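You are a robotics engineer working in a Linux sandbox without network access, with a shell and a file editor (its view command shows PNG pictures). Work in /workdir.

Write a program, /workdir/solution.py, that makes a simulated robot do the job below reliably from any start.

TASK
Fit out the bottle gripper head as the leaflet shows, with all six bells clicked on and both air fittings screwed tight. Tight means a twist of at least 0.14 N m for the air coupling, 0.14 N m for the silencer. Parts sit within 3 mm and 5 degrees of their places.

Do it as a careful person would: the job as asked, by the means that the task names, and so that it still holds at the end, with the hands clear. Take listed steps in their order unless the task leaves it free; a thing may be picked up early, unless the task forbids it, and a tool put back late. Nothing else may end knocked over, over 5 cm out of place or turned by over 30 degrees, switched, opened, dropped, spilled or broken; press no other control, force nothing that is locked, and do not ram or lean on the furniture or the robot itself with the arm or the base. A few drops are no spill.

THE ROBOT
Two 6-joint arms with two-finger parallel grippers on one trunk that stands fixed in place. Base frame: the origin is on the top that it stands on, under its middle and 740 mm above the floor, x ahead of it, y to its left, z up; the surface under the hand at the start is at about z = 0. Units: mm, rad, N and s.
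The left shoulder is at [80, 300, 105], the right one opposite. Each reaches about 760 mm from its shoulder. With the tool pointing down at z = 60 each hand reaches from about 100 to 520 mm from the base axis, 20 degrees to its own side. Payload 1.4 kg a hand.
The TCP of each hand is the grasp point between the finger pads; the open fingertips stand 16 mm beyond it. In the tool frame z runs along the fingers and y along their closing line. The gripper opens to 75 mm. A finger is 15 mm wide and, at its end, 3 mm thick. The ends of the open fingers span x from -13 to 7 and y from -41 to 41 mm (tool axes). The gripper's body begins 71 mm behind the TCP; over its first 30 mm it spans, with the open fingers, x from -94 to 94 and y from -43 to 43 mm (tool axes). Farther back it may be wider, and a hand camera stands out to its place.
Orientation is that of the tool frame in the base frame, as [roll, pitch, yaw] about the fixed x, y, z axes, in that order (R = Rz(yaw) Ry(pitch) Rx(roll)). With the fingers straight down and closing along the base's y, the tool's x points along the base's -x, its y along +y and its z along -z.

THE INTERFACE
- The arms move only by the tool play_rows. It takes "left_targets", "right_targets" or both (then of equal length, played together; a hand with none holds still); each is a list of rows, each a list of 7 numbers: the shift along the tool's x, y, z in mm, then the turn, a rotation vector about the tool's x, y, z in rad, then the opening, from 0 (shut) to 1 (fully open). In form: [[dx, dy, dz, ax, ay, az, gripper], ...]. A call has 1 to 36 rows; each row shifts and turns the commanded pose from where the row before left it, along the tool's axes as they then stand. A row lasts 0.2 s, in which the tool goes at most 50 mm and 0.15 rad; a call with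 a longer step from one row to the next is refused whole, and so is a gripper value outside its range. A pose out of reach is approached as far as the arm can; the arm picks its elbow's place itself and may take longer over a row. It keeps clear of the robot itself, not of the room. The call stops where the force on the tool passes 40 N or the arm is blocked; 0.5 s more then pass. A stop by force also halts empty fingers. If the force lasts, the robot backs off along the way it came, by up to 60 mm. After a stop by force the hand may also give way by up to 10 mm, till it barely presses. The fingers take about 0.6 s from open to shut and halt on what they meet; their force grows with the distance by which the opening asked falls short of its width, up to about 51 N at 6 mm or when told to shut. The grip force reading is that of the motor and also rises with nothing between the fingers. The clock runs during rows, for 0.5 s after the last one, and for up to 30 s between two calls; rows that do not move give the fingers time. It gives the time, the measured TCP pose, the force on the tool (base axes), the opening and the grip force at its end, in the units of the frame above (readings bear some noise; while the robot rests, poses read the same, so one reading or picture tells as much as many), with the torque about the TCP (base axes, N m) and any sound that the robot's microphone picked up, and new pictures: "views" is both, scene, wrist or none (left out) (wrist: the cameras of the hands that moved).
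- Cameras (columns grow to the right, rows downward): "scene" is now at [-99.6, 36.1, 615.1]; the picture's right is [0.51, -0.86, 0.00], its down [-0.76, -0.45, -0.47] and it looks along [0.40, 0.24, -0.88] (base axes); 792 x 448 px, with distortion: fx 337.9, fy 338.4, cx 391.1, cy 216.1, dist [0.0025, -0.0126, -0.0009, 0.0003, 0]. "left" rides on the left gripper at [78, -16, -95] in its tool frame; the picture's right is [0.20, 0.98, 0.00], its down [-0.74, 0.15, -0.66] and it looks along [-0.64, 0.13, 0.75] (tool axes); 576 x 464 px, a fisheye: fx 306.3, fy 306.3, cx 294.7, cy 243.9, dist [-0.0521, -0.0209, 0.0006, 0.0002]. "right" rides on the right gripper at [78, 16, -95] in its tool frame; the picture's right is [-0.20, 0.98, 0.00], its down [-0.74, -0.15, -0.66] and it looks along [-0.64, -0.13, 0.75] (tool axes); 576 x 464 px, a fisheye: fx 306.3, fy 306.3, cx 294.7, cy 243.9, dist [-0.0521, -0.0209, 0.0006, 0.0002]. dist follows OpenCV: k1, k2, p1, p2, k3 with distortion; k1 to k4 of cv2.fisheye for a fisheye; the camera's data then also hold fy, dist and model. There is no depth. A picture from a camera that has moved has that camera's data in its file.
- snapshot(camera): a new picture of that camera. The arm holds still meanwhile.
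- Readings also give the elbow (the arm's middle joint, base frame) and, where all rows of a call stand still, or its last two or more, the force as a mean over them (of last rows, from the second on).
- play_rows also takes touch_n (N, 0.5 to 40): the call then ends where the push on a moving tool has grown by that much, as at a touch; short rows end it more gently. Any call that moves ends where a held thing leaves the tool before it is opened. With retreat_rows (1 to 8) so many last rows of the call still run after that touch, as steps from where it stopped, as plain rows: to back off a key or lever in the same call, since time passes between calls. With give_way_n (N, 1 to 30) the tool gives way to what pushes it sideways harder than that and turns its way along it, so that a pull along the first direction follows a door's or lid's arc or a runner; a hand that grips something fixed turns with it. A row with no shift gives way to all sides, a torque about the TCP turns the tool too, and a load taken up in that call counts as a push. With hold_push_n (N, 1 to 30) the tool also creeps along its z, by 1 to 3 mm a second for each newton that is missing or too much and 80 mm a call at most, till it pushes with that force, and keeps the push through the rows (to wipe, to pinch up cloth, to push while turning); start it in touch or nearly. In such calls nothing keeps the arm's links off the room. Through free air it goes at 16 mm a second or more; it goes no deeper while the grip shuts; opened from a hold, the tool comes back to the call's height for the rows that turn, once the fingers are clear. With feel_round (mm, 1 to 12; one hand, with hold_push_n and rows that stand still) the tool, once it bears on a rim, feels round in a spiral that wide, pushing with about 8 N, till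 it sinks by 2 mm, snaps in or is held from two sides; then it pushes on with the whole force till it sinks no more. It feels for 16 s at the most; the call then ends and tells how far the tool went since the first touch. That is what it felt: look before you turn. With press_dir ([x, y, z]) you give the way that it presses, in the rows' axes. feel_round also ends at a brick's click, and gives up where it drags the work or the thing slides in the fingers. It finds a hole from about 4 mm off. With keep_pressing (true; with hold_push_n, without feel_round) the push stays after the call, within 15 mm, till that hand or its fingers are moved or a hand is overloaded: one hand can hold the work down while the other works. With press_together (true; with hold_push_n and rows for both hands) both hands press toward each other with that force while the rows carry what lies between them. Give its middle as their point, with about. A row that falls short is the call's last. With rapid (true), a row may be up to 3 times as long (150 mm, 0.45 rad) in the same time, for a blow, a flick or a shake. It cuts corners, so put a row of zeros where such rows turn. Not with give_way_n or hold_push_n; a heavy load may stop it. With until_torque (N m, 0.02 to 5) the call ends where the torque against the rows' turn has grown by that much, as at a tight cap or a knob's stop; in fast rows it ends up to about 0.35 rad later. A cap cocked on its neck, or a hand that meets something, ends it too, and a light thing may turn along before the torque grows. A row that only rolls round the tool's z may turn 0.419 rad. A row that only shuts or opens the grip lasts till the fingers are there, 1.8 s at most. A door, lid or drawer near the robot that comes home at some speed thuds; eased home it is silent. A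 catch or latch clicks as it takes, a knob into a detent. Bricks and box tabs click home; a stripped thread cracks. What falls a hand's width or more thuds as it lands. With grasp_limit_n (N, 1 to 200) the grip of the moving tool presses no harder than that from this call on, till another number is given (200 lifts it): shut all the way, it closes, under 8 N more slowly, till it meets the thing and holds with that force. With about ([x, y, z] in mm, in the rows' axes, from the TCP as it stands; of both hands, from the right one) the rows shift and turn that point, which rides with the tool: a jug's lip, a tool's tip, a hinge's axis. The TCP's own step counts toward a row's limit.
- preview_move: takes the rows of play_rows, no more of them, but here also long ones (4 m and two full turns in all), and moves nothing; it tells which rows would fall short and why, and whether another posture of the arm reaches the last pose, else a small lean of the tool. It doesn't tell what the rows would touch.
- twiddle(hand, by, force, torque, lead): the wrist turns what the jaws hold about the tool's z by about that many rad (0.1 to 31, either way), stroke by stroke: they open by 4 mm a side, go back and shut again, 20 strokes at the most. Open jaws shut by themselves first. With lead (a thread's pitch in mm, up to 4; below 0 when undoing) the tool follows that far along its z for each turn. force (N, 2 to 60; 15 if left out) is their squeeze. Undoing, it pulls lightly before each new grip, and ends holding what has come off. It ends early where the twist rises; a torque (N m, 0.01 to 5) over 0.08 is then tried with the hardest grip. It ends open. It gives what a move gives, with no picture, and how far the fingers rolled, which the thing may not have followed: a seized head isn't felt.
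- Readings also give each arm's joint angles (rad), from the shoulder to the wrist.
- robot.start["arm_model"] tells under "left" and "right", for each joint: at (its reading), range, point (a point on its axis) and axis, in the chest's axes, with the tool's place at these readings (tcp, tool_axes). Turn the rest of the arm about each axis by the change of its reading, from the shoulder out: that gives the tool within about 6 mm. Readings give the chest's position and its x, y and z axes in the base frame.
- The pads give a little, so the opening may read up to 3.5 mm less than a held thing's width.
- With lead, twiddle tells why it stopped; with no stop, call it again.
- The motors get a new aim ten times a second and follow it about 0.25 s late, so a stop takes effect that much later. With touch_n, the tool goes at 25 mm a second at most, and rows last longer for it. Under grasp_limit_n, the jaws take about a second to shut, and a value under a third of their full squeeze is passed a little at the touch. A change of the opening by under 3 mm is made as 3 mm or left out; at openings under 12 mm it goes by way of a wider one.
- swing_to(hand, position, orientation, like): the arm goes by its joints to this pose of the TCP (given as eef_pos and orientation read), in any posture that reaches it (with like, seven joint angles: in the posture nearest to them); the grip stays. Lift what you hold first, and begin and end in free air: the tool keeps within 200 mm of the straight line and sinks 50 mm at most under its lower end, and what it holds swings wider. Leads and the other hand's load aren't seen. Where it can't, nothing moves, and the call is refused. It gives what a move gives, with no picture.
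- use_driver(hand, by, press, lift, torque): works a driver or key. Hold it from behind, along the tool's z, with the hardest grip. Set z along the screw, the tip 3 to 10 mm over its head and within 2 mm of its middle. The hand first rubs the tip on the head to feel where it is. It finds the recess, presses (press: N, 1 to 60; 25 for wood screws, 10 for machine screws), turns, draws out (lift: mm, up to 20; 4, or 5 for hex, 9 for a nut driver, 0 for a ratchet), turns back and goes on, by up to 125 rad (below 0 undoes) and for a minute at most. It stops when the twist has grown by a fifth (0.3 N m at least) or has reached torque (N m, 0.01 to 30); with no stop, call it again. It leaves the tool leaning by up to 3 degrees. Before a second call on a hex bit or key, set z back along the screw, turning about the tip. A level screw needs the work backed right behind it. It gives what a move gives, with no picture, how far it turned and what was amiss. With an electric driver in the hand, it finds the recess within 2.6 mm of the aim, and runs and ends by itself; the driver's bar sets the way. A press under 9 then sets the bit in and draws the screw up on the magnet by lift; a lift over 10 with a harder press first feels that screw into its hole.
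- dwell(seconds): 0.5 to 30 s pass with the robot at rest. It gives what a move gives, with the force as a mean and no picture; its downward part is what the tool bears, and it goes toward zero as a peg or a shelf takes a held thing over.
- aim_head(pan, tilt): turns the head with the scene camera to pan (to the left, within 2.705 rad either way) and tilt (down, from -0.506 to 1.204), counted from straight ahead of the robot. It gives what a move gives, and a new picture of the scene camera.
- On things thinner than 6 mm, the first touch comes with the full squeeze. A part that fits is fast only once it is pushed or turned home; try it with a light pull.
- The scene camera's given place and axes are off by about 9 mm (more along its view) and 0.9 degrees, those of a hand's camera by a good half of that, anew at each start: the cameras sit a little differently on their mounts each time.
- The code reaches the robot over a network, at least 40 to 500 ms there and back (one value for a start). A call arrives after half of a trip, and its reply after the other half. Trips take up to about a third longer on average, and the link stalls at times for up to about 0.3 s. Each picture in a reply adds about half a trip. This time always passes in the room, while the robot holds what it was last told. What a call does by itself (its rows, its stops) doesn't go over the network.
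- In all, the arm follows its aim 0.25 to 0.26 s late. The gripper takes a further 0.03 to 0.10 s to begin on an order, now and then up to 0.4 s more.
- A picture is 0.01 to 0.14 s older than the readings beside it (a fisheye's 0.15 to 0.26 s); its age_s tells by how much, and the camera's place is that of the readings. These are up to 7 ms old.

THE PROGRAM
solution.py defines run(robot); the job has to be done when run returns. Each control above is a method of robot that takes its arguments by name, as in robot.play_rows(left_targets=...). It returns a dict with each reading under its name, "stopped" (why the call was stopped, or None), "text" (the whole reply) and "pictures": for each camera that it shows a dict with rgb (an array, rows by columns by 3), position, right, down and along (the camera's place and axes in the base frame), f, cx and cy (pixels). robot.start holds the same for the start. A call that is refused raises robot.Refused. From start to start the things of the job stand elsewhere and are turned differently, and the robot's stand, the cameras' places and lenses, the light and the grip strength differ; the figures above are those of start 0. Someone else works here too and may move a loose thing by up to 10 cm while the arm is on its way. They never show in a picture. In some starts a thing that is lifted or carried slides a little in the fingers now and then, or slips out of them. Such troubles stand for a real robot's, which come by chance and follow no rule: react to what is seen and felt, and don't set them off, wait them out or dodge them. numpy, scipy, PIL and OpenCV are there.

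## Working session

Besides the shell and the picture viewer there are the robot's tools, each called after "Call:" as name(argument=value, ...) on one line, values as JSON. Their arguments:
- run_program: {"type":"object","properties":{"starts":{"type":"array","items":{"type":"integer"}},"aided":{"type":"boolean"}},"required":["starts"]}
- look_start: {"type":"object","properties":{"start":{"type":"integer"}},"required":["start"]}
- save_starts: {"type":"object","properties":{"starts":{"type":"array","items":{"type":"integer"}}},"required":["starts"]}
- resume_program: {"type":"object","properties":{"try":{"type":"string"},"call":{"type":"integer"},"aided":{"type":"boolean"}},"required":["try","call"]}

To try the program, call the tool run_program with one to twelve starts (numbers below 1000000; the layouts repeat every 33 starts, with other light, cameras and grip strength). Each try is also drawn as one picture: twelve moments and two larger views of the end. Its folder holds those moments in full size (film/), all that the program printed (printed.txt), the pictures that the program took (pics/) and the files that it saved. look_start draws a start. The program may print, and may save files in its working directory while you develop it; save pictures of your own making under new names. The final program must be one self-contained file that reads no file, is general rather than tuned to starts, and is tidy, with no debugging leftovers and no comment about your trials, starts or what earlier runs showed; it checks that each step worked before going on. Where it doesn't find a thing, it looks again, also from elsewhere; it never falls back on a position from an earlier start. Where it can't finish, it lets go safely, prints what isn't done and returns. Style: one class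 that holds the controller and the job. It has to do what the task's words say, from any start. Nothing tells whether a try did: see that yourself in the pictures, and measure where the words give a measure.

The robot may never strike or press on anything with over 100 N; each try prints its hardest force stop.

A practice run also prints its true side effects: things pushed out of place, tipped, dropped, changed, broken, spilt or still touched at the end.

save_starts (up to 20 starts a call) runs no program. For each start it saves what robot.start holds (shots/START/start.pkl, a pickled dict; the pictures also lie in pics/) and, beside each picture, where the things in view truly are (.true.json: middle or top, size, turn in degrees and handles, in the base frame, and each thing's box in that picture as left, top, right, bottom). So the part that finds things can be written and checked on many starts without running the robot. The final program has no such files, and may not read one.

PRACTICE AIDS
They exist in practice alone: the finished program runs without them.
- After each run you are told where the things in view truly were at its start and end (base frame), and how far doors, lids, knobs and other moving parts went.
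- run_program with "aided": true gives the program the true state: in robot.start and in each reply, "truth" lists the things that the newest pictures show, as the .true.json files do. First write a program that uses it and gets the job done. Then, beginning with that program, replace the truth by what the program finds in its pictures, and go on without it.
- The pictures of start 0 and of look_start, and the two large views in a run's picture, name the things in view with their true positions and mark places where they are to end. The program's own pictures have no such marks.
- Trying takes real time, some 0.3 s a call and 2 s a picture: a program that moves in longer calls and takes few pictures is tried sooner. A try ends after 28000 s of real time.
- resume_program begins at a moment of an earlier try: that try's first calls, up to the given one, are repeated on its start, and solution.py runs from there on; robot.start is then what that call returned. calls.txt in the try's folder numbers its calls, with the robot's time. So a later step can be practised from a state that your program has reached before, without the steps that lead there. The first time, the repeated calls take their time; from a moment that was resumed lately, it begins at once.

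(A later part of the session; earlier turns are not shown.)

```bash
cd /workdir && cat src/e_job.py
```

```text
# ---------------------------------------------------------------- the job


class Job:
    """The controller of both arms, what it knows of the table, and the leaflet's steps.

    A step that goes amiss raises RuntimeError; the part is then let go, looked for and tried again."""

    def __init__(self, robot):
        self.robot, self.reply = robot, robot.start
        self.errors = {hand: ARM_MEAN.copy() for hand in SIDE}
        self.doubt = {hand: np.diag(ARM_SPREAD ** 2) for hand in SIDE}
        self.sightings = {hand: [] for hand in SIDE}
        self.opening = {hand: FULL_OPENING for hand in SIDE}
        self.head_error = np.eye(4)
        self.plate = self.leaflet = self.spots = self.unseen = self.held = self.working = None
        self.things, self.stages, self.fitted, self.snapped = [], [0] * 6, [], False
        self.random = np.random.default_rng(0)

    # ------------------------------------------------------------ moving

    def reading(self, hand):
        return pose(self.reply[hand + "_eef_pos"], Rotation.from_euler("xyz", self.reply[hand + "_orientation"]).as_rotvec())

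    def angles(self, hand):
        read = np.delete(self.reply[hand + "_joint angles"], 2)
        exact = joints(hand, self.reading(hand))
        return exact if abs(exact - read).max() < 0.03 else read

    def tool(self, hand):
        """Where the tool truly is."""
        return true_tool(hand, self.angles(hand), self.errors[hand])

    def aim(self, hand, T):
        """The joint readings at which the tool truly has the pose(s) T."""
        true = joints(hand, inverse(footing(hand, self.errors[hand])) @ T)
        return true - sagging(hand, true - self.errors[hand][:6], self.errors[hand])

    def play(self, hand, poses=(), rest=0, **options):
        """Plays rows through poses as the arm reads them, then rests; tells why it stopped, if it did."""
        path = [self.reading(hand), *poses]
        steps = [twist(inverse(A) @ B) for A, B in zip(path, path[1:])] + [np.zeros(6)] * rest
        rows = [[*step.tolist(), self.opening[hand] / FULL_OPENING] for step in steps]
        for first in range(0, len(rows), 36):
            self.reply = self.robot.play_rows(**{hand + "_targets": rows[first:first + 36]}, **options)
            self.snapped |= "snap" in str(self.reply.get("heard"))
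            if self.reply["stopped"]:
                break
        return self.reply["stopped"]

    def glide(self, hand, targets, step=25.0, **options):
        """Goes through true poses in straight lines; tells why it stopped, if it did."""
        q = self.aim(hand, np.array(targets))
        if leeway(q).min() < 0:
            raise RuntimeError("a pose is out of reach")
        poses = [self.reading(hand)]
        for T in links(hand, q)[-1]:
            poses += between(poses[-1], T, step)
        return self.play(hand, poses[1:], **options)

    def move(self, hand, targets, step=25.0):
        """Glides through free air."""
        if self.glide(hand, targets, step):
            raise RuntimeError("a move was stopped: " + self.reply["stopped"])

    def settle(self, hand, T, tolerance=0.6):
        """Makes up for what the soft joints fall short of a pose."""
        for _ in range(3):
            miss = twist(inverse(self.tool(hand)) @ T)
            if max(np.linalg.norm(miss[:3]), 50 * np.linalg.norm(miss[3:])) > tolerance:
                self.move(hand, [T])

    def grip(self, hand, opening, squeeze=200):
        """Opens or shuts the fingers and tells how wide they stand."""
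        self.opening[hand] = min(opening, FULL_OPENING)
        self.play(hand, rest=1, grasp_limit_n=squeeze)
        return self.reply[hand + "_width"]

    def rise(self, hand):
        """Lifts the tool to its cruising height."""
        T = self.tool(hand)
        if T[2, 3] < CRUISING - 10:
            self.move(hand, self.ascents(hand, T[None], 0, 0.04)[0, 3:], 35)

    def swing(self, hand, goal):
        """Goes to joint angles at cruising height: straight, or tucked in where something is in the way."""
        self.rise(hand)
        start = self.angles(hand)
        first, last = (np.r_[q[0], TUCKED[1:5], q[5]] for q in (start, goal))
        routes = [[goal], [(start + goal + first + last) / 4, goal], [(first + last) / 2, goal], [first, last, goal]]
        best, room = None, self.room(hand) if self.plate is not None else None
        for route in routes if room else routes[-1:]:
            q = np.vstack([joint_line(hand, a, b) for a, b in zip([start] + route, route)])
            gap = np.inf
            if room:
                balls = self.balls(hand, true_tool(hand, q, self.errors[hand]), q)
                gap = min(clearance(room, balls).min(), (balls[..., 2] - balls[..., 3]).min() - 55)
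            if best is None or gap > best[0] + 2:
                best = gap, q
            if gap > 18:
                break
        if self.play(hand, links(hand, best[1])[-1]):
            raise RuntimeError("a swing was stopped: " + self.reply["stopped"])

    def park(self):
        if self.working:
            self.swing(self.working, PARKED)
            self.working = None

    def take_over(self, hand):
        """Lets this hand work, calibrated, with the other one out of the way."""
        if self.working != hand:
            self.park()
            self.working = hand
        if len(self.sightings[hand]) < 8:
            self.calibrate(hand)

    def approach(self, hand, T, straight, level):
        """Goes over a pose and comes down to one of the levels of its ascent."""
        path = self.ascents(hand, T[None], straight)[0]
        self.swing(hand, self.aim(hand, path[-1]))
        self.move(hand, path[level:-1][::-1], 30)

    # ------------------------------------------------------------ room to move

    def room(self, hand, *without, socket=None):
        """What this hand has to keep clear of, leaving out some loose things and one socket or port."""
        on_plate = [*FEET]
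        for place, stage in zip(SOCKETS, self.stages):
            if place is not socket:
                on_plate += [(*place[:2], 23, RIM_TOP)] + [(*place[:2], r, top) for r, top in ((7, 70), (19, 73), (27, 96))[:stage]]
        on_plate += [(*place[:2], 16, 88 if kind in self.fitted else STUD_TOP) for kind, place in PORTS.items() if place is not socket]
        posts = np.array(on_plate, float)
        posts[:, :2] = posts[:, :2] @ self.plate[:2, :2].T + self.plate[:2, 3]
        loose = [part_posts(thing.kind, thing.pose) for thing in self.things if not any(thing is w for w in without)]
        shift = np.r_[self.errors[hand][6:8], 0, 0]
        feet = np.vstack([MAST_FOOT] + [ARM_FOOT + [*shoulder(side)[:2], 0, 0] for side in SIDE])
        other = arm_balls("left" if hand == "right" else "right", PARKED, (-1, -0.7, -0.35, 0, 0.35))
        return Record(plate=self.plate, leaflet=self.leaflet, posts=np.vstack([posts, feet + shift, *loose]),
                      balls=np.vstack([MAST, other]) + shift)

    def balls(self, hand, T, q, opening=None):
        """The hand, what it holds and its forearm, at tool poses and joint angles."""
        own = gripper_balls(hand, max(self.opening[hand], self.reply[hand + "_width"]) if opening is None else opening)
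        if self.held:
            own = np.vstack([own, moved(self.held.pose, part_balls(self.held.kind))])
        return np.concatenate([moved(T, own), arm_balls(hand, q)], -2)

    def ascents(self, hand, T, straight, margin=LEEWAY):
        """Six levels from each tool pose up to cruising height: three straight up, the others drawn
        toward the shoulder, or leant outward, as far as the arm demands."""
        z = T[:, 2, 3]
        look, top = np.maximum(LOOKING - z, straight), np.maximum(CRUISING - z, straight)
        path = np.repeat(T[:, None], 6, 1)
        path[:, :, 2, 3] += np.column_stack([0 * z, 0 * z + straight / 2, 0 * z + straight, look, (look + top) / 2, top])
        inward = unit((shoulder(hand) - T[:, :3, 3]) * [1, 1, 0])
        which, level = np.nonzero(np.broadcast_to(np.arange(6) > 2, path.shape[:2]))
        for _ in range(16):
            q = self.aim(hand, path[which, level])
            short = leeway(q) < margin + 0.04
            which, level, bent = which[short], level[short], q[short, 3:4] > JOINT_HIGH[3] - margin - 0.04
            if not short.any():
                break
            turn = pose(turn=0.06 * bent * np.cross((0, 0, 1), inward[which]))
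            path[which, level, :3, :3] = turn[:, :3, :3] @ path[which, level, :3, :3]
            path[which, level, :3, 3] += 10 * ~bent * inward[which]
        return path

    def rate(self, hand, T, opening, room, straight, caution=1.0):
        """The cost of coming down to each tool pose; infinite where there is no reach or no room."""
        cost = np.full(len(T), np.inf)
        near = np.flatnonzero(leeway(self.aim(hand, T)) > caution * LEEWAY)
        if len(near):
            path = self.ascents(hand, T[near], straight)
            q = self.aim(hand, path.reshape(-1, 4, 4)).reshape(-1, 6, 6)
            reached = leeway(q).min(1) > caution * LEEWAY
            near, path, q = near[reached], path[reached], q[reached]
        if len(near):
            gap = clearance(room, self.balls(hand, path.reshape(-1, 4, 4), q.reshape(-1, 6), opening)).reshape(-1, 6).min(1)
            lean = np.arccos(-T[near, 2, 2].clip(-1, 1)) * np.sign(T[near, 2, 0] * -1)
            cramped = np.where(gap > 4 * caution - 1, np.maximum(27 / (abs(gap) + 2) - 1.5, 0), np.inf)
            cost[near] = (cramped ** 2 + ((lean - 0.12) / 0.35) ** 2
                          + (np.maximum(0.3 - leeway(q[:, :3]).min(1), 0) / 0.15) ** 2
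                          + (q[:, 0, 5] / 1.8) ** 2 + ((q[:, 0, 4] - np.pi / 2) / 0.6) ** 2)
        return cost

    # ------------------------------------------------------------ seeing

    def plate_edges(self):
        return plate_model(self.stages, self.fitted)

    def look(self, hand):
        """A picture of this hand's camera, with the fingers taken out."""
        self.play(hand, rest=1, views="wrist")
        view, width = develop(self.reply["pictures"][hand]), self.reply[hand + "_width"]
        view.hand, view.angles = hand, self.angles(hand)
        if not self.held and sum(s.angles is None for s in self.sightings[hand]) < 6:
            fit = locate(view, finger_model(width), inverse(camera_mount(hand, self.errors[hand])), spread(4.5, 0.4))
            if fit and fit.score > 0.8:
                self.learn(hand, None, fit)
        view.pose = self.tool(hand) @ camera_mount(hand, self.errors[hand])
        cover_gripper(view, self.tool(hand), width)
        return view

    def see_plate(self, view):
        """Finds the plate in a hand camera's picture, learns from it, and gives its pose as seen from there."""
        hand, free = view.hand, view.free.copy()
        if self.held:
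            cover_part(view.free, view, self.held.kind, self.tool(hand) @ self.held.pose, 5)

        def expected(errors):
            return inverse(true_tool(hand, view.angles, errors) @ camera_mount(hand, errors)) @ self.plate

        guess, lever = expected(self.errors[hand]), inverse(self.plate) @ self.tool(hand)
        J = np.column_stack([twist(inverse(guess) @ expected(self.errors[hand] + 1e-4 * d)) / 1e-4 for d in np.eye(22)])
        covariance = 2 * J @ self.doubt[hand] @ J.T + seen_from(lever, spread(1.2, 0.35))
        fit = locate(view, self.plate_edges(), guess, covariance)
        view.free = free
        if not fit or fit.count < 120 or fit.score < 0.5 or fit.surprise > 6:
            return None
        self.learn(hand, view.angles, fit, seen_from(lever, spread(0.35, 0.1)))
        view.pose = self.tool(hand) @ camera_mount(hand, self.errors[hand])
        return view.pose @ fit.pose

    def learn(self, hand, angles, fit, noise=spread(0.5, 0.3)):
        """Adds a sighting of the plate at these joint angles, or of the fingers, and fits the arm's errors anew."""
        covariance = inverse(fit.information + inverse(spread(30, 10)))
        self.sightings[hand].append(Record(angles=angles, undo=inverse(fit.pose @ untwist(covariance @ fit.pull)),
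                                           whiten=inverse(np.linalg.cholesky(covariance + noise))))
        sightings = self.sightings[hand]
        of_plate = np.array([s.angles is not None for s in sightings])
        q = np.array([PARKED if s.angles is None else s.angles for s in sightings])
        undo, whiten = np.array([s.undo for s in sightings]), np.array([s.whiten for s in sightings])

        def misses(x):
            errors = ARM_MEAN + x * ARM_SPREAD
            in_tool = np.where(of_plate[:, None, None], inverse(true_tool(hand, q, errors)) @ self.plate, np.eye(4))
            return np.einsum("nij,nj->ni", whiten, twist(undo @ inverse(camera_mount(hand, errors)) @ in_tool))

        x = (self.errors[hand] - ARM_MEAN) / ARM_SPREAD
        for robust in (0, 1, 1):
            r = misses(x)
            J = np.stack([(misses(x + 1e-3 * d) - r) / 1e-3 for d in np.eye(22)], -1)
            weight = 1 / (1 + robust * (r ** 2).sum(1) / 15)
            normal = np.einsum("n,nij,nik->jk", weight, J, J) + np.eye(22)
            x = x - np.linalg.solve(normal, np.einsum("n,nij,ni->j", weight, J, r) + x)
        self.errors[hand], self.doubt[hand] = ARM_MEAN + x * ARM_SPREAD, inverse(normal) * np.outer(ARM_SPREAD, ARM_SPREAD)

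    def outlooks(self, hand, spot, farthest, lowest):
        """Random postures in which the camera has a free view of a spot, and its distances."""
        bearing = -SIDE[hand] * np.arctan2(*(spot - shoulder(hand))[1::-1])
        q = self.random.uniform((bearing - 1.2, -0.9, 0.5, 0.3, 0.9, -1.9), (bearing + 1.2, 1.2, 2.7, 1.38, 2.25, 1.9), (90000, 6))
        T = true_tool(hand, q, self.errors[hand])
        cameras, room = T @ camera_mount(hand, self.errors[hand]), self.room(hand)
        x, y, z = np.einsum("nij,ni->jn", cameras[:, :3, :3], spot - cameras[:, :3, 3])
        usable = np.flatnonzero((abs(x) < 0.35 * z) & (abs(y + 0.38 * z) < 0.25 * z) & (z < farthest) & (leeway(q) > 0.15)
                                & (T[:, 2, 3] > lowest) & (T[:, 2, 2] < -0.72))
        if len(usable):
            usable = usable[clearance(room, self.balls(hand, T[usable], q[usable])) > 35]
        usable = [k for k in usable if not blocked(room, spot[None], cameras[k, :3, 3])[0]]
        return q[usable], z[usable]

    def calibrate(self, hand):
        """Looks at the plate from postures as unlike each other as may be."""
        found = [self.outlooks(hand, spot, 420, CRUISING - 5) for spot in carry(self.plate, [(0, y, 100) for y in (-80, 0, 80)])]
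        q, distance = map(np.concatenate, zip(*found))
        novelty, seen = 1 / (1 + abs(q[:, 5]) + abs(q[:, 4] - np.pi / 2)), 0
        for turn in range(12 if len(q) else 0):
            best = np.argmax(novelty / (distance + 50) ** 1.3)
            self.swing(hand, q[best])
            view = self.look(hand)
            if self.see_plate(view) is not None:
                seen += 1
                self.survey(view)
            if seen == 6:
                return
            apart = np.linalg.norm((q - q[best]) * [1.5, 1, 1, 1, 1.5, 0.7], axis=1)
            novelty = np.minimum(novelty, apart) if turn else apart
        raise RuntimeError(f"the {hand} hand's camera does not find the plate")

    def overlook(self, pan, pitch=1.1):
        """A picture of the scene camera, with the arms taken out, set right by the plate where that shows."""
        self.reply = self.robot.aim_head(pan=float(pan), tilt=pitch)
        view = develop(self.reply["pictures"]["scene"])
        given, view.hand = view.pose, None
        view.pose = given @ self.head_error
        for hand in SIDE:
            cover_balls(view, arm_balls(hand, self.angles(hand), np.linspace(-1.4, 1.1, 21)))
            cover_balls(view, moved(self.tool(hand), gripper_balls(hand, FULL_OPENING)))
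        cover_balls(view, MAST[:14])
        if self.plate is None:
            fit = find_plate(view)
            if fit and fit.score > 0.55:
                T = given @ fit.pose
                self.plate = hinge(2, np.arctan2(T[1, 0], T[0, 0]), T[:3, 3] * [1, 1, 0])
        else:
            fit = locate(view, self.plate_edges(), inverse(view.pose) @ self.plate, spread(4, 0.4))
        if fit and fit.score > 0.55 and fit.count > 300:
            view.pose = self.plate @ inverse(fit.pose)
            self.head_error = inverse(given) @ view.pose
        return view

    def find_workplace(self):
        """Parks both arms and finds the plate, the leaflet and the parts."""
        for self.working in SIDE:
            self.swing(self.working, PARKED)
        self.working = None
        for pan in self.reply["head pan, tilt"][0], 0.0, 0.6, -0.6, 1.2, -1.2:
            view = self.overlook(pan, 0.95)
            fit = self.plate is not None and find_leaflet(view, self.plate)
            if fit and fit.score > 0.5:
                self.leaflet = view.pose @ fit.pose
                spots = bench_spots(self.plate, 35, 30) + [0, 0, 20]
                self.spots = spots[clearance(self.room("left"), np.insert(spots, 3, 0, 1)[:, None]) > 12]
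                self.unseen = np.ones(len(self.spots))
                self.survey(view)
                return
        raise RuntimeError("the plate and its leaflet are not to be seen")

    def survey(self, view):
        """Brings the list of loose things up to date with what a picture shows."""
        free, eye = view.free.copy(), view.pose[:3, 3]
        board = carry(self.leaflet, leaflet_corners())
        board = np.vstack([np.linspace(board[k], board[k - 1], 12) for k in range(4)])
        ahead = carry(inverse(view.pose), board)[:, 2] > 0
        if ahead.sum() > 2:
            cv2.fillPoly(view.free.view(np.uint8), [np.rint(pixels(view, board[ahead])).astype(np.int32)], 0)
        for kind, T in self.mounted() + ([(self.held.kind, self.tool(view.hand) @ self.held.pose)] if self.held else []):
            if carry(inverse(view.pose), T[:3, 3])[2] > 0:
                cover_part(view.free, view, kind, T, 4)
        masks, reach = colour_masks(view), 400 if view.hand else 1200
        coloured = np.any(list(masks.values()), 0)
        left_over = {kind: mask.copy() for kind, mask in masks.items()}
        uv = pixels(view, self.spots)
        shown = np.all([lookup(view.free, uv + nudge) for nudge in ((8, 8), (8, -8), (-8, 8), (-8, -8))], 0)
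        shown &= (np.linalg.norm(self.spots - eye, axis=1) < reach) & ~blocked(self.room("left"), self.spots, eye)
        self.unseen[shown] *= 0.25
        for place in PORTS.values():
            for mask in left_over.values():
                cover(mask, pixels(view, carry(self.plate, place + hoops("sleeve")[0] * [1, 1, 6] + [0, 0, 26])), 2)

        def note(thing, fit):
            distance = np.linalg.norm(fit.pose[:3, 3] - eye)
            if distance < 1.5 * thing.distance or np.linalg.norm(fit.pose[:3, 3] - thing.pose[:3, 3]) > 12:
                thing.pose, thing.distance = fit.pose, distance
            self.unseen[np.linalg.norm(self.spots - middle(thing), axis=1) < PART[thing.kind].radius + 15] = 0
            for mask in left_over.values():
                cover_part(mask, view, thing.kind, fit.pose)

        for thing in sorted(self.things, key=lambda thing: np.linalg.norm(thing.pose[:3, 3] - eye)):
            mark = carry(thing.pose, (0, 0, PART[thing.kind].mark[0]))
            uv = pixels(view, mark + self.random.uniform(-0.5, 0.5, (60, 3)) * PART[thing.kind].mark[1])
            shown = lookup(view.free, uv)
            if np.linalg.norm(mark - eye) > reach or shown.mean() < 0.5:
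                continue
            room = self.room("left", thing)
            fit = fit_part(view, thing.kind, thing.pose, on_table(thing.pose, 6), room)
            if fit and fit.score > 0.6:
                note(thing, fit)
            elif shown.all() and not lookup(coloured, uv).any() and not blocked(room, mark[None], eye)[0]:
                self.things = [other for other in self.things if other is not thing]
                self.suspect(mark, 130)
        for kind in ("bell", "coupling", "sleeve", "pin", "silencer"):
            height, radius = PART[kind].mark
            for _ in range(2):
                count = len(self.things)
                for centre, area in blobs(left_over[kind], 15):
                    mark = ground(view, centre, height)[0]
                    distance = np.linalg.norm(mark - eye)
                    share = area / (np.pi * (view.focal[0] * radius / distance) ** 2)
                    if distance < reach and 0.12 < share < 8 and on_bench(self.plate, mark):
                        twin = min(self.things, key=lambda thing: np.linalg.norm(middle(thing) - mark), default=None)
                        room = self.room("left", twin if twin and twin.kind == kind else None)
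                        fit = share > 0.3 and identify(view, kind, centre, 5 + 0.4 * radius * max(share - 1, 0), room)
                        if fit and fit.score > 0.62:
                            self.things = [thing for thing in self.things if thing.kind != kind
                                           or np.linalg.norm(middle(thing) - carry(fit.pose, (0, 0, PART[kind].height / 2))) > 28]
                            self.things.append(Record(kind=kind, distance=np.inf, tries=0))
                            note(self.things[-1], fit)
                        elif self.missing(kind) > 0 and not (twin and np.linalg.norm(middle(twin) - mark) < 25):
                            self.suspect(mark, 40, 2.0)
                if len(self.things) == count:
                    break
        view.free = free

    def suspect(self, point, radius, urge=1.0):
        """Marks the bench round a point as worth a look."""
        near = np.linalg.norm((self.spots - point)[:, :2], axis=1) < radius
        self.unseen[near] = np.maximum(self.unseen[near], urge)

    def mounted(self):
        """Kind and pose of all that sits on the plate."""
        places = [(kind, place) for place, stage in zip(SOCKETS, self.stages) for kind in LAYERS[:stage]]
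        places += [(kind, PORTS[kind]) for kind in self.fitted]
        return [(kind, self.plate @ pose(place + [0, 0, PART[kind].seat])) for kind, place in places]

    def missing(self, kind):
        """How many parts of this kind are neither on the plate nor known to be loose."""
        needed = sum(stage <= LAYERS.index(kind) for stage in self.stages) if kind in LAYERS else kind not in self.fitted
        return needed - sum(thing.kind == kind for thing in self.things)

    def inspect(self, spot):
        """Surveys a spot on the bench with the camera of the nearer hand that gets there."""
        hands = sorted(SIDE, key=lambda hand: np.linalg.norm(spot - shoulder(hand)) - 150 * (hand == self.working))
        for hand, lowest in product(hands, (CRUISING - 5, 90)):
            q, distance = self.outlooks(hand, spot, 370, lowest)
            if len(q):
                self.take_over(hand)
                self.swing(hand, q[np.argmin(distance / 100 + abs(q[:, 5]) / 2 + abs(q[:, 4] - np.pi / 2))])
                self.survey(self.look(hand))
                return

    def search(self):
        """Looks for parts that are not accounted for, where the bench has been seen least: from above,
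        then with the hands' cameras."""
        apart = np.linalg.norm(self.spots[:, None] - self.spots, axis=2)
        pans, inspected = [], np.zeros(len(self.spots), bool)
        for _ in range(30):
            self.unseen[inspected] = 0
            if self.unseen.max() < 0.3 or all(self.missing(kind) <= 0 for kind in PART):
                return
            k = np.argmax(self.unseen * (np.exp(-(apart / 70) ** 2) @ self.unseen + 10 * self.unseen))
            pan = np.clip(np.arctan2(self.spots[k, 1], self.spots[k, 0] + 160), -1.3, 1.3)
            say('search', self.spots[k].round(), self.unseen[k], {k: self.missing(k) for k in PART if self.missing(k)})  #dev
            if all(abs(pan - other) > 0.7 for other in pans):
                pans.append(pan)
                self.survey(self.overlook(pan))
            else:
                self.inspect(self.spots[k])
                inspected |= apart[k] < 55
```

```bash
cd /workdir && cat src/f_job.py
```

```text
    def holding(self, hand):
        return self.reply[hand + "_width"] > 6 and self.reply[hand + "_finger_force"] > 1.5

    def see_held(self, view):
        """Measures how the part lies in the fingers; it may have slid or swung since it was gripped."""
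        kind, tool = self.held.kind, self.tool(view.hand)
        pads = inverse(self.held.pose) @ pose((0, 0, PAD))
        squash = min(self.reply[view.hand + "_width"] / PART[kind].width, 1) if kind == "sleeve" else 1

        def fit(swing, covariance):
            T = tool @ hinge(1, swing, (0, 0, PAD)) @ inverse(pads)
            return fit_part(view, kind, T, seen_from(pads, covariance), squash=squash)

        firm = fit(0, spread(0.8, 0.6))
        fits = [firm, fit(0, spread([4, 0.8, 4], [1, 7, 1]))]
        if not any(fit and fit.score > 0.55 for fit in fits):
            fits += [fit(swing, spread([6, 0.8, 6], [1, 7, 1])) for swing in np.arange(-4, 5) * 0.3]
        best = max(filter(None, fits), key=lambda fit: fit.score + 0.05 * (fit is firm), default=None)
        say('  held', [f and round(float(f.score), 2) for f in fits], best and twist(inverse(pads) @ inverse(self.held.pose) @ inverse(tool) @ best.pose @ pads) * [1, 1, 1, 57, 57, 57])  #dev
        if not best or best.score < 0.45:
            return False
        self.held.pose = inverse(tool) @ best.pose
        return True

    # ------------------------------------------------------------ planning

    def cheapest(self, hand, T, opening, room, straight):
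        """For tool poses (..., choices, 4, 4): the cost and pose of the best choice."""
        cost = self.rate(hand, T.reshape(-1, 4, 4), opening, room, straight).reshape(T.shape[:-2])
        return cost.min(-1), np.take_along_axis(T, cost.argmin(-1)[..., None, None, None], -3)[..., 0, :, :]

    def grips(self, hand, thing):
        """For each lean, the cost and tool pose of the best grip on a thing."""
        if standing(thing.pose):
            T = pose(grip_point(thing.kind, thing.pose)) @ leaning(YAWS, LEANS[:, None])
        else:
            T = lying_grips(thing.kind, thing.pose, LEANS)
        cost, T = self.cheapest(hand, T, wide_open(thing.kind), self.room(hand, thing), 14)
        return cost + 3 * (hand != self.working) + 4 * thing.tries, T

    def fits(self, hand, kind, place):
        """For each lean, the cost and tool pose of the best way to seat a part; a fitting needs room to turn."""
        facts = PART[kind]
        T = pose(carry(self.plate, place + [0, 0, facts.seat + facts.grip[0]])) @ leaning(YAWS, LEANS[:, None])
        cost = self.rate(hand, T.reshape(-1, 4, 4), facts.width + 10, self.room(hand, socket=place), facts.depth + 13)
        cost = cost.reshape(T.shape[:2]) + np.where((LEANS > -0.3) & (LEANS < 0.6), 0, np.inf)[:, None]
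        if kind in PORTS:
            cost = np.min([np.mean([np.roll(cost, k, 1) for k in range(n + 1)], 0) + 24 / n for n in range(2, 8)], 0)
        return cost.min(1), T[np.arange(len(T)), cost.argmin(1)]

    def open_places(self, kind):
        if kind in PORTS:
            return [PORTS[kind]] * (kind not in self.fitted)
        return [place for place, stage in zip(SOCKETS, self.stages) if stage == LAYERS.index(kind)]

    def free_spots(self, thing, hands, count=40):
        """Free places on the table for a thing that suit these hands best."""
        spots = bench_spots(self.plate, 25, 90)
        gap = clearance(self.room(hands[0], thing), np.insert(spots, 3, 0, 1)[:, None]) - PART[thing.kind].radius
        awkward = sum(abs(np.linalg.norm(spots - shoulder(hand), axis=1) - 370) for hand in hands) - 2 * np.minimum(gap, 90)
        return spots[[k for k in np.argsort(awkward) if gap[k] > 20][:count]]

    def plan(self, kind):
        """The cheapest next carry for such a part: to its place if it can, or else to a better spot."""
        things = [thing for thing in self.things if thing.kind == kind]
        fits = {hand: [(place, *self.fits(hand, kind, place)) for place in self.open_places(kind)] for hand in SIDE}
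        grips = [(hand, thing, *self.grips(hand, thing)) for thing in things for hand in SIDE]
        plans = []

        def best():
            return min((plan for plan in plans if np.isfinite(plan.cost)), key=lambda plan: plan.cost, default=None)

        for hand, thing, cost, T in grips:
            for place, fit_cost, goal in fits[hand] if standing(thing.pose) else ():
                k = np.argmin(cost + fit_cost)
                total = cost[k] + fit_cost[k] - np.linalg.norm(goal[k, :3, 3] - shoulder(hand)) / 40
                plans.append(Record(cost=total, hand=hand, thing=thing, grip=T[k], opening=wide_open(kind), place=place, goal=goal[k]))
        if not best() or best().cost > 8:
            seating = {hand: np.min([cost for _, cost, _ in fits[hand]], 0) for hand in SIDE}
            for hand, thing, cost, T in sorted(grips, key=lambda grip: grip[2].min())[:2]:
                if np.isfinite(cost.min()):
                    plans += self.plans_aside(hand, thing, cost, T, seating)
        for way in self.plans_out, self.plans_clearing:
            for thing in sorted(things, key=lambda thing: thing.tries):
                if not best():
                    plans += way(thing)
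        return best()

    def plans_aside(self, hand, thing, grip_cost, grip, seating):
        """Ways to set a thing down where it can be seated from; one that lies is stood up, or first laid ready."""
        kind, opening, plans = thing.kind, wide_open(thing.kind), []
        mounter = min(SIDE, key=lambda other: seating[other].min())
        spots = self.free_spots(thing, [hand, mounter])
        onward = np.full(len(spots), 40.0)
        for other in SIDE:
            leans = np.isfinite(seating[other])
            if leans.any():
                yaws = np.arctan2(*(spots - shoulder(other))[:, 1::-1].T)[:, None, None] + [-1, -0.5, 0, 0.5, 1]
                T = pose(spots + [0, 0, PART[kind].grip[0]])[:, None, None] @ leaning(yaws, LEANS[leans, None])
                cost = self.cheapest(other, T, opening, self.room(other, thing), 14)[0]
                onward = np.minimum(onward, (cost + seating[other][leans]).min(1))
        onward += 60 * (np.linalg.norm((spots - middle(thing))[:, :2], axis=1) < 40) * standing(thing.pose)
        room = self.room(hand, thing)
        ready = self.free_spots(thing, [hand])[:20]
        for k in [k for k in np.argsort(grip_cost) if np.isfinite(grip_cost[k])]:
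            in_hand = inverse(grip[k]) @ thing.pose
            tilts = tilt(leaning(0.0, LEANS) @ in_hand)
            if tilts.min() < (0.6 if kind == "pin" else 0.3):
                T = set_downs(kind, in_hand, spots, YAWS[::2], leaning(0.0, LEANS[np.argmin(tilts)]))
                cost = self.rate(hand, T.reshape(-1, 4, 4), opening, room, 14).reshape(T.shape[:2]) + onward[:, None]
            elif len(plans) < 2:
                T = set_downs(kind, in_hand, ready, YAWS, grip[k])
                again = lying_grips(kind, T @ in_hand, LEANS[-1:])[:, :, 0, 0]
                cost = 50 + sum(self.rate(hand, A.reshape(-1, 4, 4), opening, room, 14) for A in (T, again))
            else:
                continue
            plans.append(Record(cost=grip_cost[k] + cost.min(), hand=hand, thing=thing, grip=grip[k], opening=opening, place=None,
                                goal=T.reshape(-1, 4, 4)[cost.argmin()]))
            if standing(thing.pose) and sum(np.isfinite(plan.cost) for plan in plans) == 2:
                break
        return plans

    def odd_grip(self, hand, thing, room):
        """The cost and tool pose of the best of many random grips: rolled, high and barely open ones too."""
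        draw, count, point = self.random.uniform, 30000, grip_point(thing.kind, thing.pose)
        if standing(thing.pose):
            yaw = np.arctan2(*(point - shoulder(hand))[1::-1]) + 2.3 * draw(-1, 1, count) ** 3
        else:
            yaw = np.arctan2(*thing.pose[1::-1, 2]) + np.pi * (draw(size=count) > 0.5) + 0.3 * draw(-1, 1, count) ** 3
        roll, lift = 0.65 * draw(-1, 1, count) ** 3, draw(0, 4, count)
        T = leaning(yaw, draw(-0.8, 1.2, count)) @ hinge(2, roll)
        T[:, :3, 3] += point + np.outer(lift, (0, 0, 1))
        some = np.flatnonzero(leeway(self.aim(hand, T)) > 0.03)[:1200]
        cost = self.rate(hand, T[some], PART[thing.kind].width + 11, room, 10, 0.4) + (roll[some] / 0.12) ** 2 + lift[some] / 2
        return (cost.min(), T[some[cost.argmin()]]) if len(some) else (np.inf, None)

    def plans_out(self, thing, keep_free=None):
        """Ways to draw a thing from a far or cramped spot, or from among some balls, to a free one."""
        kind, plans = thing.kind, []
        for hand in SIDE:
            room = self.room(hand, thing)
            grip_cost, grip = self.odd_grip(hand, thing, room)
            if np.isfinite(grip_cost):
                spots = self.free_spots(thing, [hand], 150)
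                spots = spots[np.linalg.norm(spots - middle(thing), axis=1) > 70]
                if keep_free is not None:
                    spots = spots[(np.linalg.norm(spots[:, None] + [0, 0, 40] - keep_free[:, :3], axis=2) - keep_free[:, 3]).min(1) > 60]
                T = set_downs(kind, inverse(grip) @ thing.pose, spots, YAWS, grip).reshape(-1, 4, 4)
                cost = self.rate(hand, T, PART[kind].width + 11, room, 10, 0.9) + np.repeat(np.arange(len(spots)) / 30, len(YAWS))
                plans += [Record(cost=grip_cost + cost[k], hand=hand, thing=thing, grip=grip, opening=PART[kind].width + 11,
                                 place=None, goal=T[k]) for k in np.argsort(cost)[:1]]
        return plans

    def plans_clearing(self, thing):
        """Ways to move something that stands in the way to a thing."""
        plans = []
        for hand in SIDE:
            cost, grip = self.odd_grip(hand, thing, self.room(hand, *self.things))
            if np.isfinite(cost):
                path = self.ascents(hand, grip[None], 10)[0]
                swept = self.balls(hand, path, self.aim(hand, path), wide_open(thing.kind)).reshape(-1, 4)
                for other in self.things:
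                    gap = np.linalg.norm(swept[:, :3] - middle(other), axis=1) - swept[:, 3]
                    if other is not thing and gap.min() < 1.4 * PART[other.kind].radius + 5:
                        plans += self.plans_out(other, swept)
        return plans
```

```bash
cd /workdir && cat src/g_job.py src/z_run.py; cat build.py ed.py sh.sh
```

```text
    # ------------------------------------------------------------ handling

    def has_room(self, hand, T, opening, room, straight):
        return np.isfinite(self.rate(hand, T[None], opening, room, straight, 0.25)[0])

    def pick(self, hand, thing, T, opening):
        """Looks at a thing from close by and takes it with about this tool pose; False if it is elsewhere."""
        kind, facts, planned = thing.kind, PART[thing.kind], thing.pose
        self.opening[hand] = opening
        self.approach(hand, T, 14, 3)
        view = self.look(hand)
        self.survey(view)
        fit = fit_part(view, kind, thing.pose, on_table(thing.pose, 6), self.room(hand, thing))
        say('  pick', fit and (round(float(fit.score), 2), fit.pose[:3, 3] - planned[:3, 3]))  #dev
        if not fit or fit.score < 0.55 or np.linalg.norm(fit.pose[:3, 3] - planned[:3, 3]) > 15:
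            return False
        thing.pose = fit.pose
        turn = 0 if standing(planned) else np.angle((fit.pose[:2, 2] @ [1, 1j]) / (planned[:2, 2] @ [1, 1j]))
        T = hinge(2, turn, grip_point(kind, thing.pose)) @ pose(-grip_point(kind, planned)) @ T
        if not self.has_room(hand, T, opening, self.room(hand, thing), 10):
            return False
        self.move(hand, [above(T, 14), above(T, 6)], 15)
        self.move(hand, [T])
        self.settle(hand, T, 2.0)
        width = self.grip(hand, facts.shut)
        say('  grip', width, self.reply[hand + '_finger_force'], twist(inverse(T) @ self.tool(hand))[:3])  #dev
        if not self.holding(hand) or abs(width - (facts.shut or facts.width)) > 4:
            raise RuntimeError(f"the fingers missed a {kind}")
        in_hand = inverse(self.tool(hand)) @ thing.pose
        in_hand = in_hand @ hinge(2, np.arctan2(-in_hand[1, 0], in_hand[1, 1]))
        in_hand[1, 3] -= carry(inverse(self.tool(hand)), grip_point(kind, thing.pose))[1]
        self.held = Record(kind=kind, pose=in_hand)
        self.things = [other for other in self.things if other is not thing]
        self.move(hand, [above(self.tool(hand), 14)])
        return True

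    def let_go(self, hand, opening, lift):
        """Opens the fingers and lifts them clear."""
        self.held = None
        self.grip(hand, opening)
        self.move(hand, [above(self.tool(hand), lift)])

    def put_down(self, hand, T):
        """Sets the held part on the table at about this tool pose."""
        kind = self.held.kind
        self.approach(hand, T, 14, 3)
        view = self.look(hand)
        self.see_held(view)
        self.survey(view)
        T = above(T, -carry(T @ self.held.pose, np.vstack(hoops(kind)))[:, 2].min())
        if not self.has_room(hand, T, PART[kind].width + 11, self.room(hand), 10):
            raise RuntimeError(f"there is no room to set a {kind} down")
        self.move(hand, [above(T, 14), above(T, 6)], 15)
        self.glide(hand, [above(T, -2)], 4, touch_n=5)
        rep(self, hand, T, 'down')  #dev
        rest = self.tool(hand) @ self.held.pose
        if tilt(rest) < 0.7:
            rest = pose(rest[:3, 3] * [1, 1, 0])
        self.things.append(Record(kind=kind, pose=rest, distance=300.0, tries=0))
        self.let_go(hand, PART[kind].width + 11, 14)

    def set_aside(self, hand):
        """Sets the held part down on a free spot: standing if it can, or else lying."""
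        kind, tilts = self.held.kind, tilt(leaning(0.0, LEANS) @ self.held.pose)
        lean = LEANS[np.argmin(tilts if tilts.min() < 0.3 else abs(tilts - np.pi / 2) + 0.3 * abs(LEANS))]
        T = set_downs(kind, self.held.pose, self.free_spots(self.held, [hand]), YAWS[::2], leaning(0.0, lean)).reshape(-1, 4, 4)
        self.put_down(hand, T[np.argmin(self.rate(hand, T, wide_open(kind), self.room(hand), 14))])

    # ------------------------------------------------------------ fitting

    def line_up(self, hand, place, T):
        """Brings the held part over its place by eye; gives the tool's pose for the part seated."""
        facts = PART[self.held.kind]
        for _ in range(3):
            view = self.look(hand)
            plate = self.see_plate(view)
            say('  plate', plate is not None and carry(inverse(self.plate) @ plate, place + [0, 0, 50]) - place - [0, 0, 50])  #dev
            self.see_held(view)
            part_pose = righted(self.tool(hand) @ self.held.pose)
            part_pose[:3, 3] = carry(self.plate if plate is None else plate, place + [0, 0, facts.seat])
            T = part_pose @ inverse(self.held.pose)
            miss = twist(inverse(self.tool(hand)) @ above(T, facts.depth + 13))
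            held, self.held = self.held, None
            fine, self.held = self.has_room(hand, T, facts.width + 10, self.room(hand, socket=place), facts.depth + 13), held
            if not fine:
                raise RuntimeError(f"a {held.kind} has slid too far in the fingers")
            if np.linalg.norm(miss[:3]) < 8 and np.linalg.norm(miss[3:]) < 0.1:
                break
            self.move(hand, [above(T, facts.depth + 13)])
        for height in 8, 4, 2.5, 1.5:
            self.move(hand, [above(T, facts.depth + height)])
            if height < 8 and np.linalg.norm((self.tool(hand) - T)[:2, 3]) < 1.2:
                break
        rep(self, hand, above(T, facts.depth + 3), 'over')  #dev
        return T

    def height(self, hand, T):
        return self.tool(hand)[2, 3] - T[2, 3]

    def lower(self, hand, T):
        """Lowers the held part gently into its place; False if it catches on the way."""
        facts = PART[self.held.kind]
        for _ in range(5):
            before = self.height(hand, T)
            self.glide(hand, [above(T, max(facts.rest - 2, min(before, facts.depth) - 22))], 5, touch_n=6)
            rep(self, hand, T, 'lower')  #dev
            if not self.holding(hand):
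                break
            if self.height(hand, T) < facts.rest + 2.5:
                return True
            if before - self.height(hand, T) < 1:
                break
        return False

    def insert(self, hand, place, T):
        """Puts the held part in its place, feeling for the way if it catches; gives the tool's seated pose."""
        kind, facts = self.held.kind, PART[self.held.kind]
        self.approach(hand, T, facts.depth + 13, 2)
        for attempt in range(3):
            T = self.line_up(hand, place, T)
            if self.lower(hand, T):
                return T
            if (attempt or kind != "pin") and self.holding(hand):
                self.play(hand, rest=4, feel_round=4, hold_push_n=8, press_dir=(-T[2, :3]).tolist())
                say(self.reply['text'][-300:]); rep(self, hand, T, 'felt')  #dev
                if self.height(hand, T) < facts.rest + 2.5:
                    return above(self.tool(hand), -self.height(hand, T))
            if not self.holding(hand):
                break
            self.move(hand, [above(self.tool(hand), facts.depth + 13 - self.height(hand, T))])
        raise RuntimeError(f"a {kind} does not go in")

    def press(self, hand):
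        """Pushes down, harder and harder, till something snaps, and takes the push off again."""
        start, pushed = self.tool(hand), 0.0
        while not self.snapped and pushed < 30 and self.reply[hand + "_wrist_force"][2] < 31:
            step = 3.0 if pushed else 8.0
            if self.play(hand, [above(self.reading(hand), -step)]):
                return
            pushed += step
            rep(self, hand, start, 'press')  #dev
        self.play(hand, [above(self.reading(hand), pushed + self.height(hand, start))])
        rep(self, hand, start, 'eased')  #dev

    def click(self, hand, T):
        """Clicks the held bell on; if the fingers slide on it, presses it home by its funnel."""
        top = above(self.tool(hand) @ self.held.pose, -self.height(hand, T)) @ pose((0, 0, PART["bell"].height))
        self.held = None
        self.press(hand)
        self.let_go(hand, PART["bell"].width + 10, PART["bell"].depth + 6 - self.height(hand, T))
        for _ in range(2):
            if not self.snapped:
                over = pose(top[:3, 3] + [0, 0, 16] - carry(T, (0, 0, PAD))) @ T
                self.opening[hand] = 36
                self.move(hand, [above(over, 5)])
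                self.move(hand, [over])
                self.glide(hand, [above(over, -30)], 5, touch_n=6)
                rep(self, hand, over, 'funnel')  #dev
                self.press(hand)
                self.move(hand, [above(over, 5)])
        return self.snapped

    def screw(self, hand, place, T):
        """Screws the held fitting down in strokes, then slowly till the twist shows that it is tight."""
        kind, axis = self.held.kind, carry(T @ self.held.pose, (0, 0, 0))
        opening, self.held = PART[kind].width + 10, None

        def turned(angles, height):
            return hinge(2, angles, axis + [0, 0, height]) @ pose(-axis) @ T

        def twist_read():
            return self.reply[hand + "_torque"][2]

        angles = np.arange(-16, 17) * 0.132
        poses = turned(angles, 0)
        q = self.aim(hand, poses)
        free = leeway(q) > LEEWAY
        free[free] = clearance(self.room(hand, socket=place), self.balls(hand, poses[free], q[free], opening)) > 4
        last = max([-1, *np.flatnonzero(~free[:15])]) + 1
        first = min([last + 16, *np.flatnonzero(~free[17:]) + 17]) - 1
        stroke, idle, total, stiff = angles[last:16][::-1], [], 0.0, False
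        say('  stroke', angles[first], angles[last])  #dev
        self.play(hand, [above(self.reading(hand), -3)])
        while total < 45:
            self.grip(hand, 0, 22)
            if stiff:
                twists = []
                for angle in np.linspace(angles[first], angles[last], 2 * (first - last) + 1)[2:14]:
                    if self.glide(hand, turned([angle], 0)):
                        break
                    twists.append(twist_read() - np.clip(np.median(idle or [0.06]), 0, 0.15))
                    if sum(t > TIGHT for t in twists) >= 2:
                        break
                say('  twists', np.array(twists))  #dev
                if sum(t > TIGHT for t in twists) >= 2 or sum(t > 0.7 * TIGHT for t in twists) >= 5:
                    self.let_go(hand, opening, 40)
                    return True
                stiff = False
            else:
                start = self.tool(hand)
                stiff = self.glide(hand, turned(stroke, max(3.5 - 0.3 * total, -0.5)), until_torque=0.15)
                rep(self, hand, turned(angles[last], 0), 'stroke %.1f' % total)  #dev
                idle += [twist_read()] * (not stiff)
                stiff = stiff or twist_read() > 0.2
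            now = twist(self.tool(hand) @ inverse(T))[5]
            total += max((angles[first] if len(idle) > 1 or total else 0) - now, 0.3)
            self.grip(hand, opening)
            height = max(5 - 0.3 * total, 1)
            self.move(hand, turned(np.r_[angles[(angles > now) & (angles < angles[first])], angles[first]], height))
            self.settle(hand, turned(angles[first], height), 1.5)
            stroke = angles[last:first][::-1]
        self.let_go(hand, opening, 40)
        return False

    def sits(self, hand, kind, place):
        """Looks whether a part sits in its place; one that does not is noted as loose."""
        view = self.look(hand)
        plate = self.see_plate(view)
        base = (self.plate if plate is None else plate) @ pose(place)
        seat = above(base, PART[kind].seat)
        if kind == "pin":
            blue, a = colour_masks(view)["pin"], np.arange(36) * np.pi / 18
            stem = pixels(view, carry(seat, [(0, 0, z) for z in range(24, 35)]))
            rim = pixels(view, carry(base, np.column_stack([22 * np.cos(a), 22 * np.sin(a), 0 * a + RIM_TOP])))
            say('  sits', lookup(blue, stem).mean(), lookup(blue, rim).mean())  #dev
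            if lookup(blue, stem).mean() > 0.6 and lookup(blue, rim).mean() < 0.25:
                return True
        else:
            screens = [(PORT.get(kind, SOCKET), np.array([0, 0, -PART[kind].seat]))]
            fit = fit_part(view, kind, seat, spread([1, 1, 4], 1.5), screens=screens)
            say('  sits', fit and (round(float(fit.score), 2), twist(inverse(seat) @ fit.pose) * [1, 1, 1, 57, 57, 57]))  #dev
            if fit and fit.score > 0.5 and np.linalg.norm(fit.pose[:3, 3] - seat[:3, 3]) < 3 and tilt(fit.pose) < 0.09:
                return True
        return False

    def mount(self, hand, place, T):
        """Puts the held part in its place, makes it fast and checks it."""
        kind, facts = self.held.kind, PART[self.held.kind]
        self.snapped = False
        T = self.insert(hand, place, T)
        if kind == "bell":
            fast = self.click(hand, T)
        elif kind in PORTS:
            fast = self.screw(hand, place, T)
        else:
            fast = self.let_go(hand, facts.width + 10, facts.depth + 6) is None
        if kind in PORTS:
            self.fitted.append(kind)
        else:
            self.stages[[socket is place for socket in SOCKETS].index(True)] += 1
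        if not (self.sits(hand, kind, place) and fast):
            say('  NOT SEATED?', kind, fast)  #dev

    # ------------------------------------------------------------ the leaflet's steps

    def advance(self, kind):
        """Does one carry toward mounting a part of this kind, or looks for one."""
        self.search()
        checkpoint(self)  #dev
        plan = self.plan(kind)
        if plan is None:
            say(kind, 'no plan, missing', self.missing(kind)); things(self)  #dev
            self.park()
            self.unseen[:] = 1
        elif plan.hand != self.working:
            self.take_over(plan.hand)
        else:
            say(kind, plan.hand, 'cost %.1f' % plan.cost, plan.thing.pose[:3, 3].round(), int(np.degrees(tilt(plan.thing.pose))), '->', plan.goal[:3, 3].round() if plan.place is None else plan.place, 'lean', int(np.degrees(np.arccos(-plan.grip[2, 2]))), 't', self.reply['time'])  #dev
            plan.thing.tries += 1
            if self.pick(plan.hand, plan.thing, plan.grip, plan.opening):
                if plan.place is None:
                    self.put_down(plan.hand, plan.goal)
                else:
                    self.mount(plan.hand, plan.place, plan.goal)

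    def recover(self):
        """After a mishap: frees the hand, lifts it, and looks for what it has lost."""
        hand = self.working
        if hand is None:
            return
        self.play(hand, rest=2)
        if self.held and not self.holding(hand):
            self.held = None
            self.unseen[:] = 0.5
        if not self.held:
            self.grip(hand, self.reply[hand + "_width"] + 12)
        near = self.tool(hand)[:3, 3] * [1, 1, 0]
        clear = above(self.tool(hand), 25)
        if clear[2, 3] < CRUISING and leeway(self.aim(hand, clear)) > 0:
            self.glide(hand, [clear])
        if self.held:
            self.set_aside(hand)
        else:
            self.suspect(near, 150, 2.0)
            self.inspect(near)

    def fit_all(self, kind):
        """Mounts all parts of a kind; False if that fails time and again."""
        fruitless, troubled = 0, False
        while self.open_places(kind) and fruitless < 14:
            count = len(self.open_places(kind))
            try:
                if troubled:
                    self.recover()
                troubled = False
                self.advance(kind)
            except (RuntimeError, self.robot.Refused) as mishap:
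                print("Trying again:", mishap)
                troubled = True
            fruitless = 0 if len(self.open_places(kind)) < count else fruitless + 1
        return not self.open_places(kind)

    def work(self):
        try:
            self.find_workplace()
            things(self)  #dev
            all(self.fit_all(kind) for kind in PART)
            if self.held:
                self.recover()
            self.park()
        except (RuntimeError, self.robot.Refused) as mishap:
            print("Stopped:", mishap)
        undone = [kind for kind in PART if (min(self.stages) <= LAYERS.index(kind) if kind in LAYERS else kind not in self.fitted)]
        print("Not done: " + ", ".join(undone) if undone else "The head is fitted out.")


def run(robot):
    Job(robot).work()
"""build.py [final] [exp=file] [from=run:call]"""
import sys,glob,pickle,zlib,base64
def build(args):
    src=''.join(open(f).read() for f in sorted(glob.glob('/workdir/src/*.py')))
    if 'final' in args: return ''.join(l for l in src.splitlines(True) if not l.rstrip().endswith('#dev'))
    o=dict(a.split('=') for a in args if '=' in a); first,state=0,''
    if 'from' in o:
        r,c=o['from'].split(':'); first=int(c); S=pickle.load(open(glob.glob(f'/workdir/runs/{r}*/log.pkl')[0],'rb'))[1]
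        if first not in S: print(sorted(S))
        state=base64.b64encode(zlib.compress(S[first])).decode()
    src+=f'\n_FIRST={first}\n_STATE={state!r}\n_OUT={o.get("out","")!r}\n_CAP={o.get("cap",3000)}\n_MOST={o.get("most",25)}\n'+open('/workdir/dev.py').read()
    if 'exp' in o: src+=open('/workdir/'+o['exp']).read()
    return src
if __name__=='__main__':
    s=build(sys.argv[1:]); compile(s,'solution.py','exec'); open('/workdir/solution.py','w').write(s)
def sub(f,a,b,n=1):
    s=open('/workdir/src/'+f).read(); assert s.count(a)>=1,(f,a); assert n==0 or s.count(a)==n,(f,a,s.count(a)); open('/workdir/src/'+f,'w').write(s.replace(a,b))
def cut(f,a,b,new):
    s=open('/workdir/src/'+f).read(); i=s.index(a); j=s.index(b,i) if b else len(s); open('/workdir/src/'+f,'w').write(s[:i]+new+s[j:])
#!/bin/bash
awk -F'[][]' -v a=$2 -v b=$3 '$2>=a && $2<=b' runs/$1/say.txt | cut -c1-${4:-160}
```

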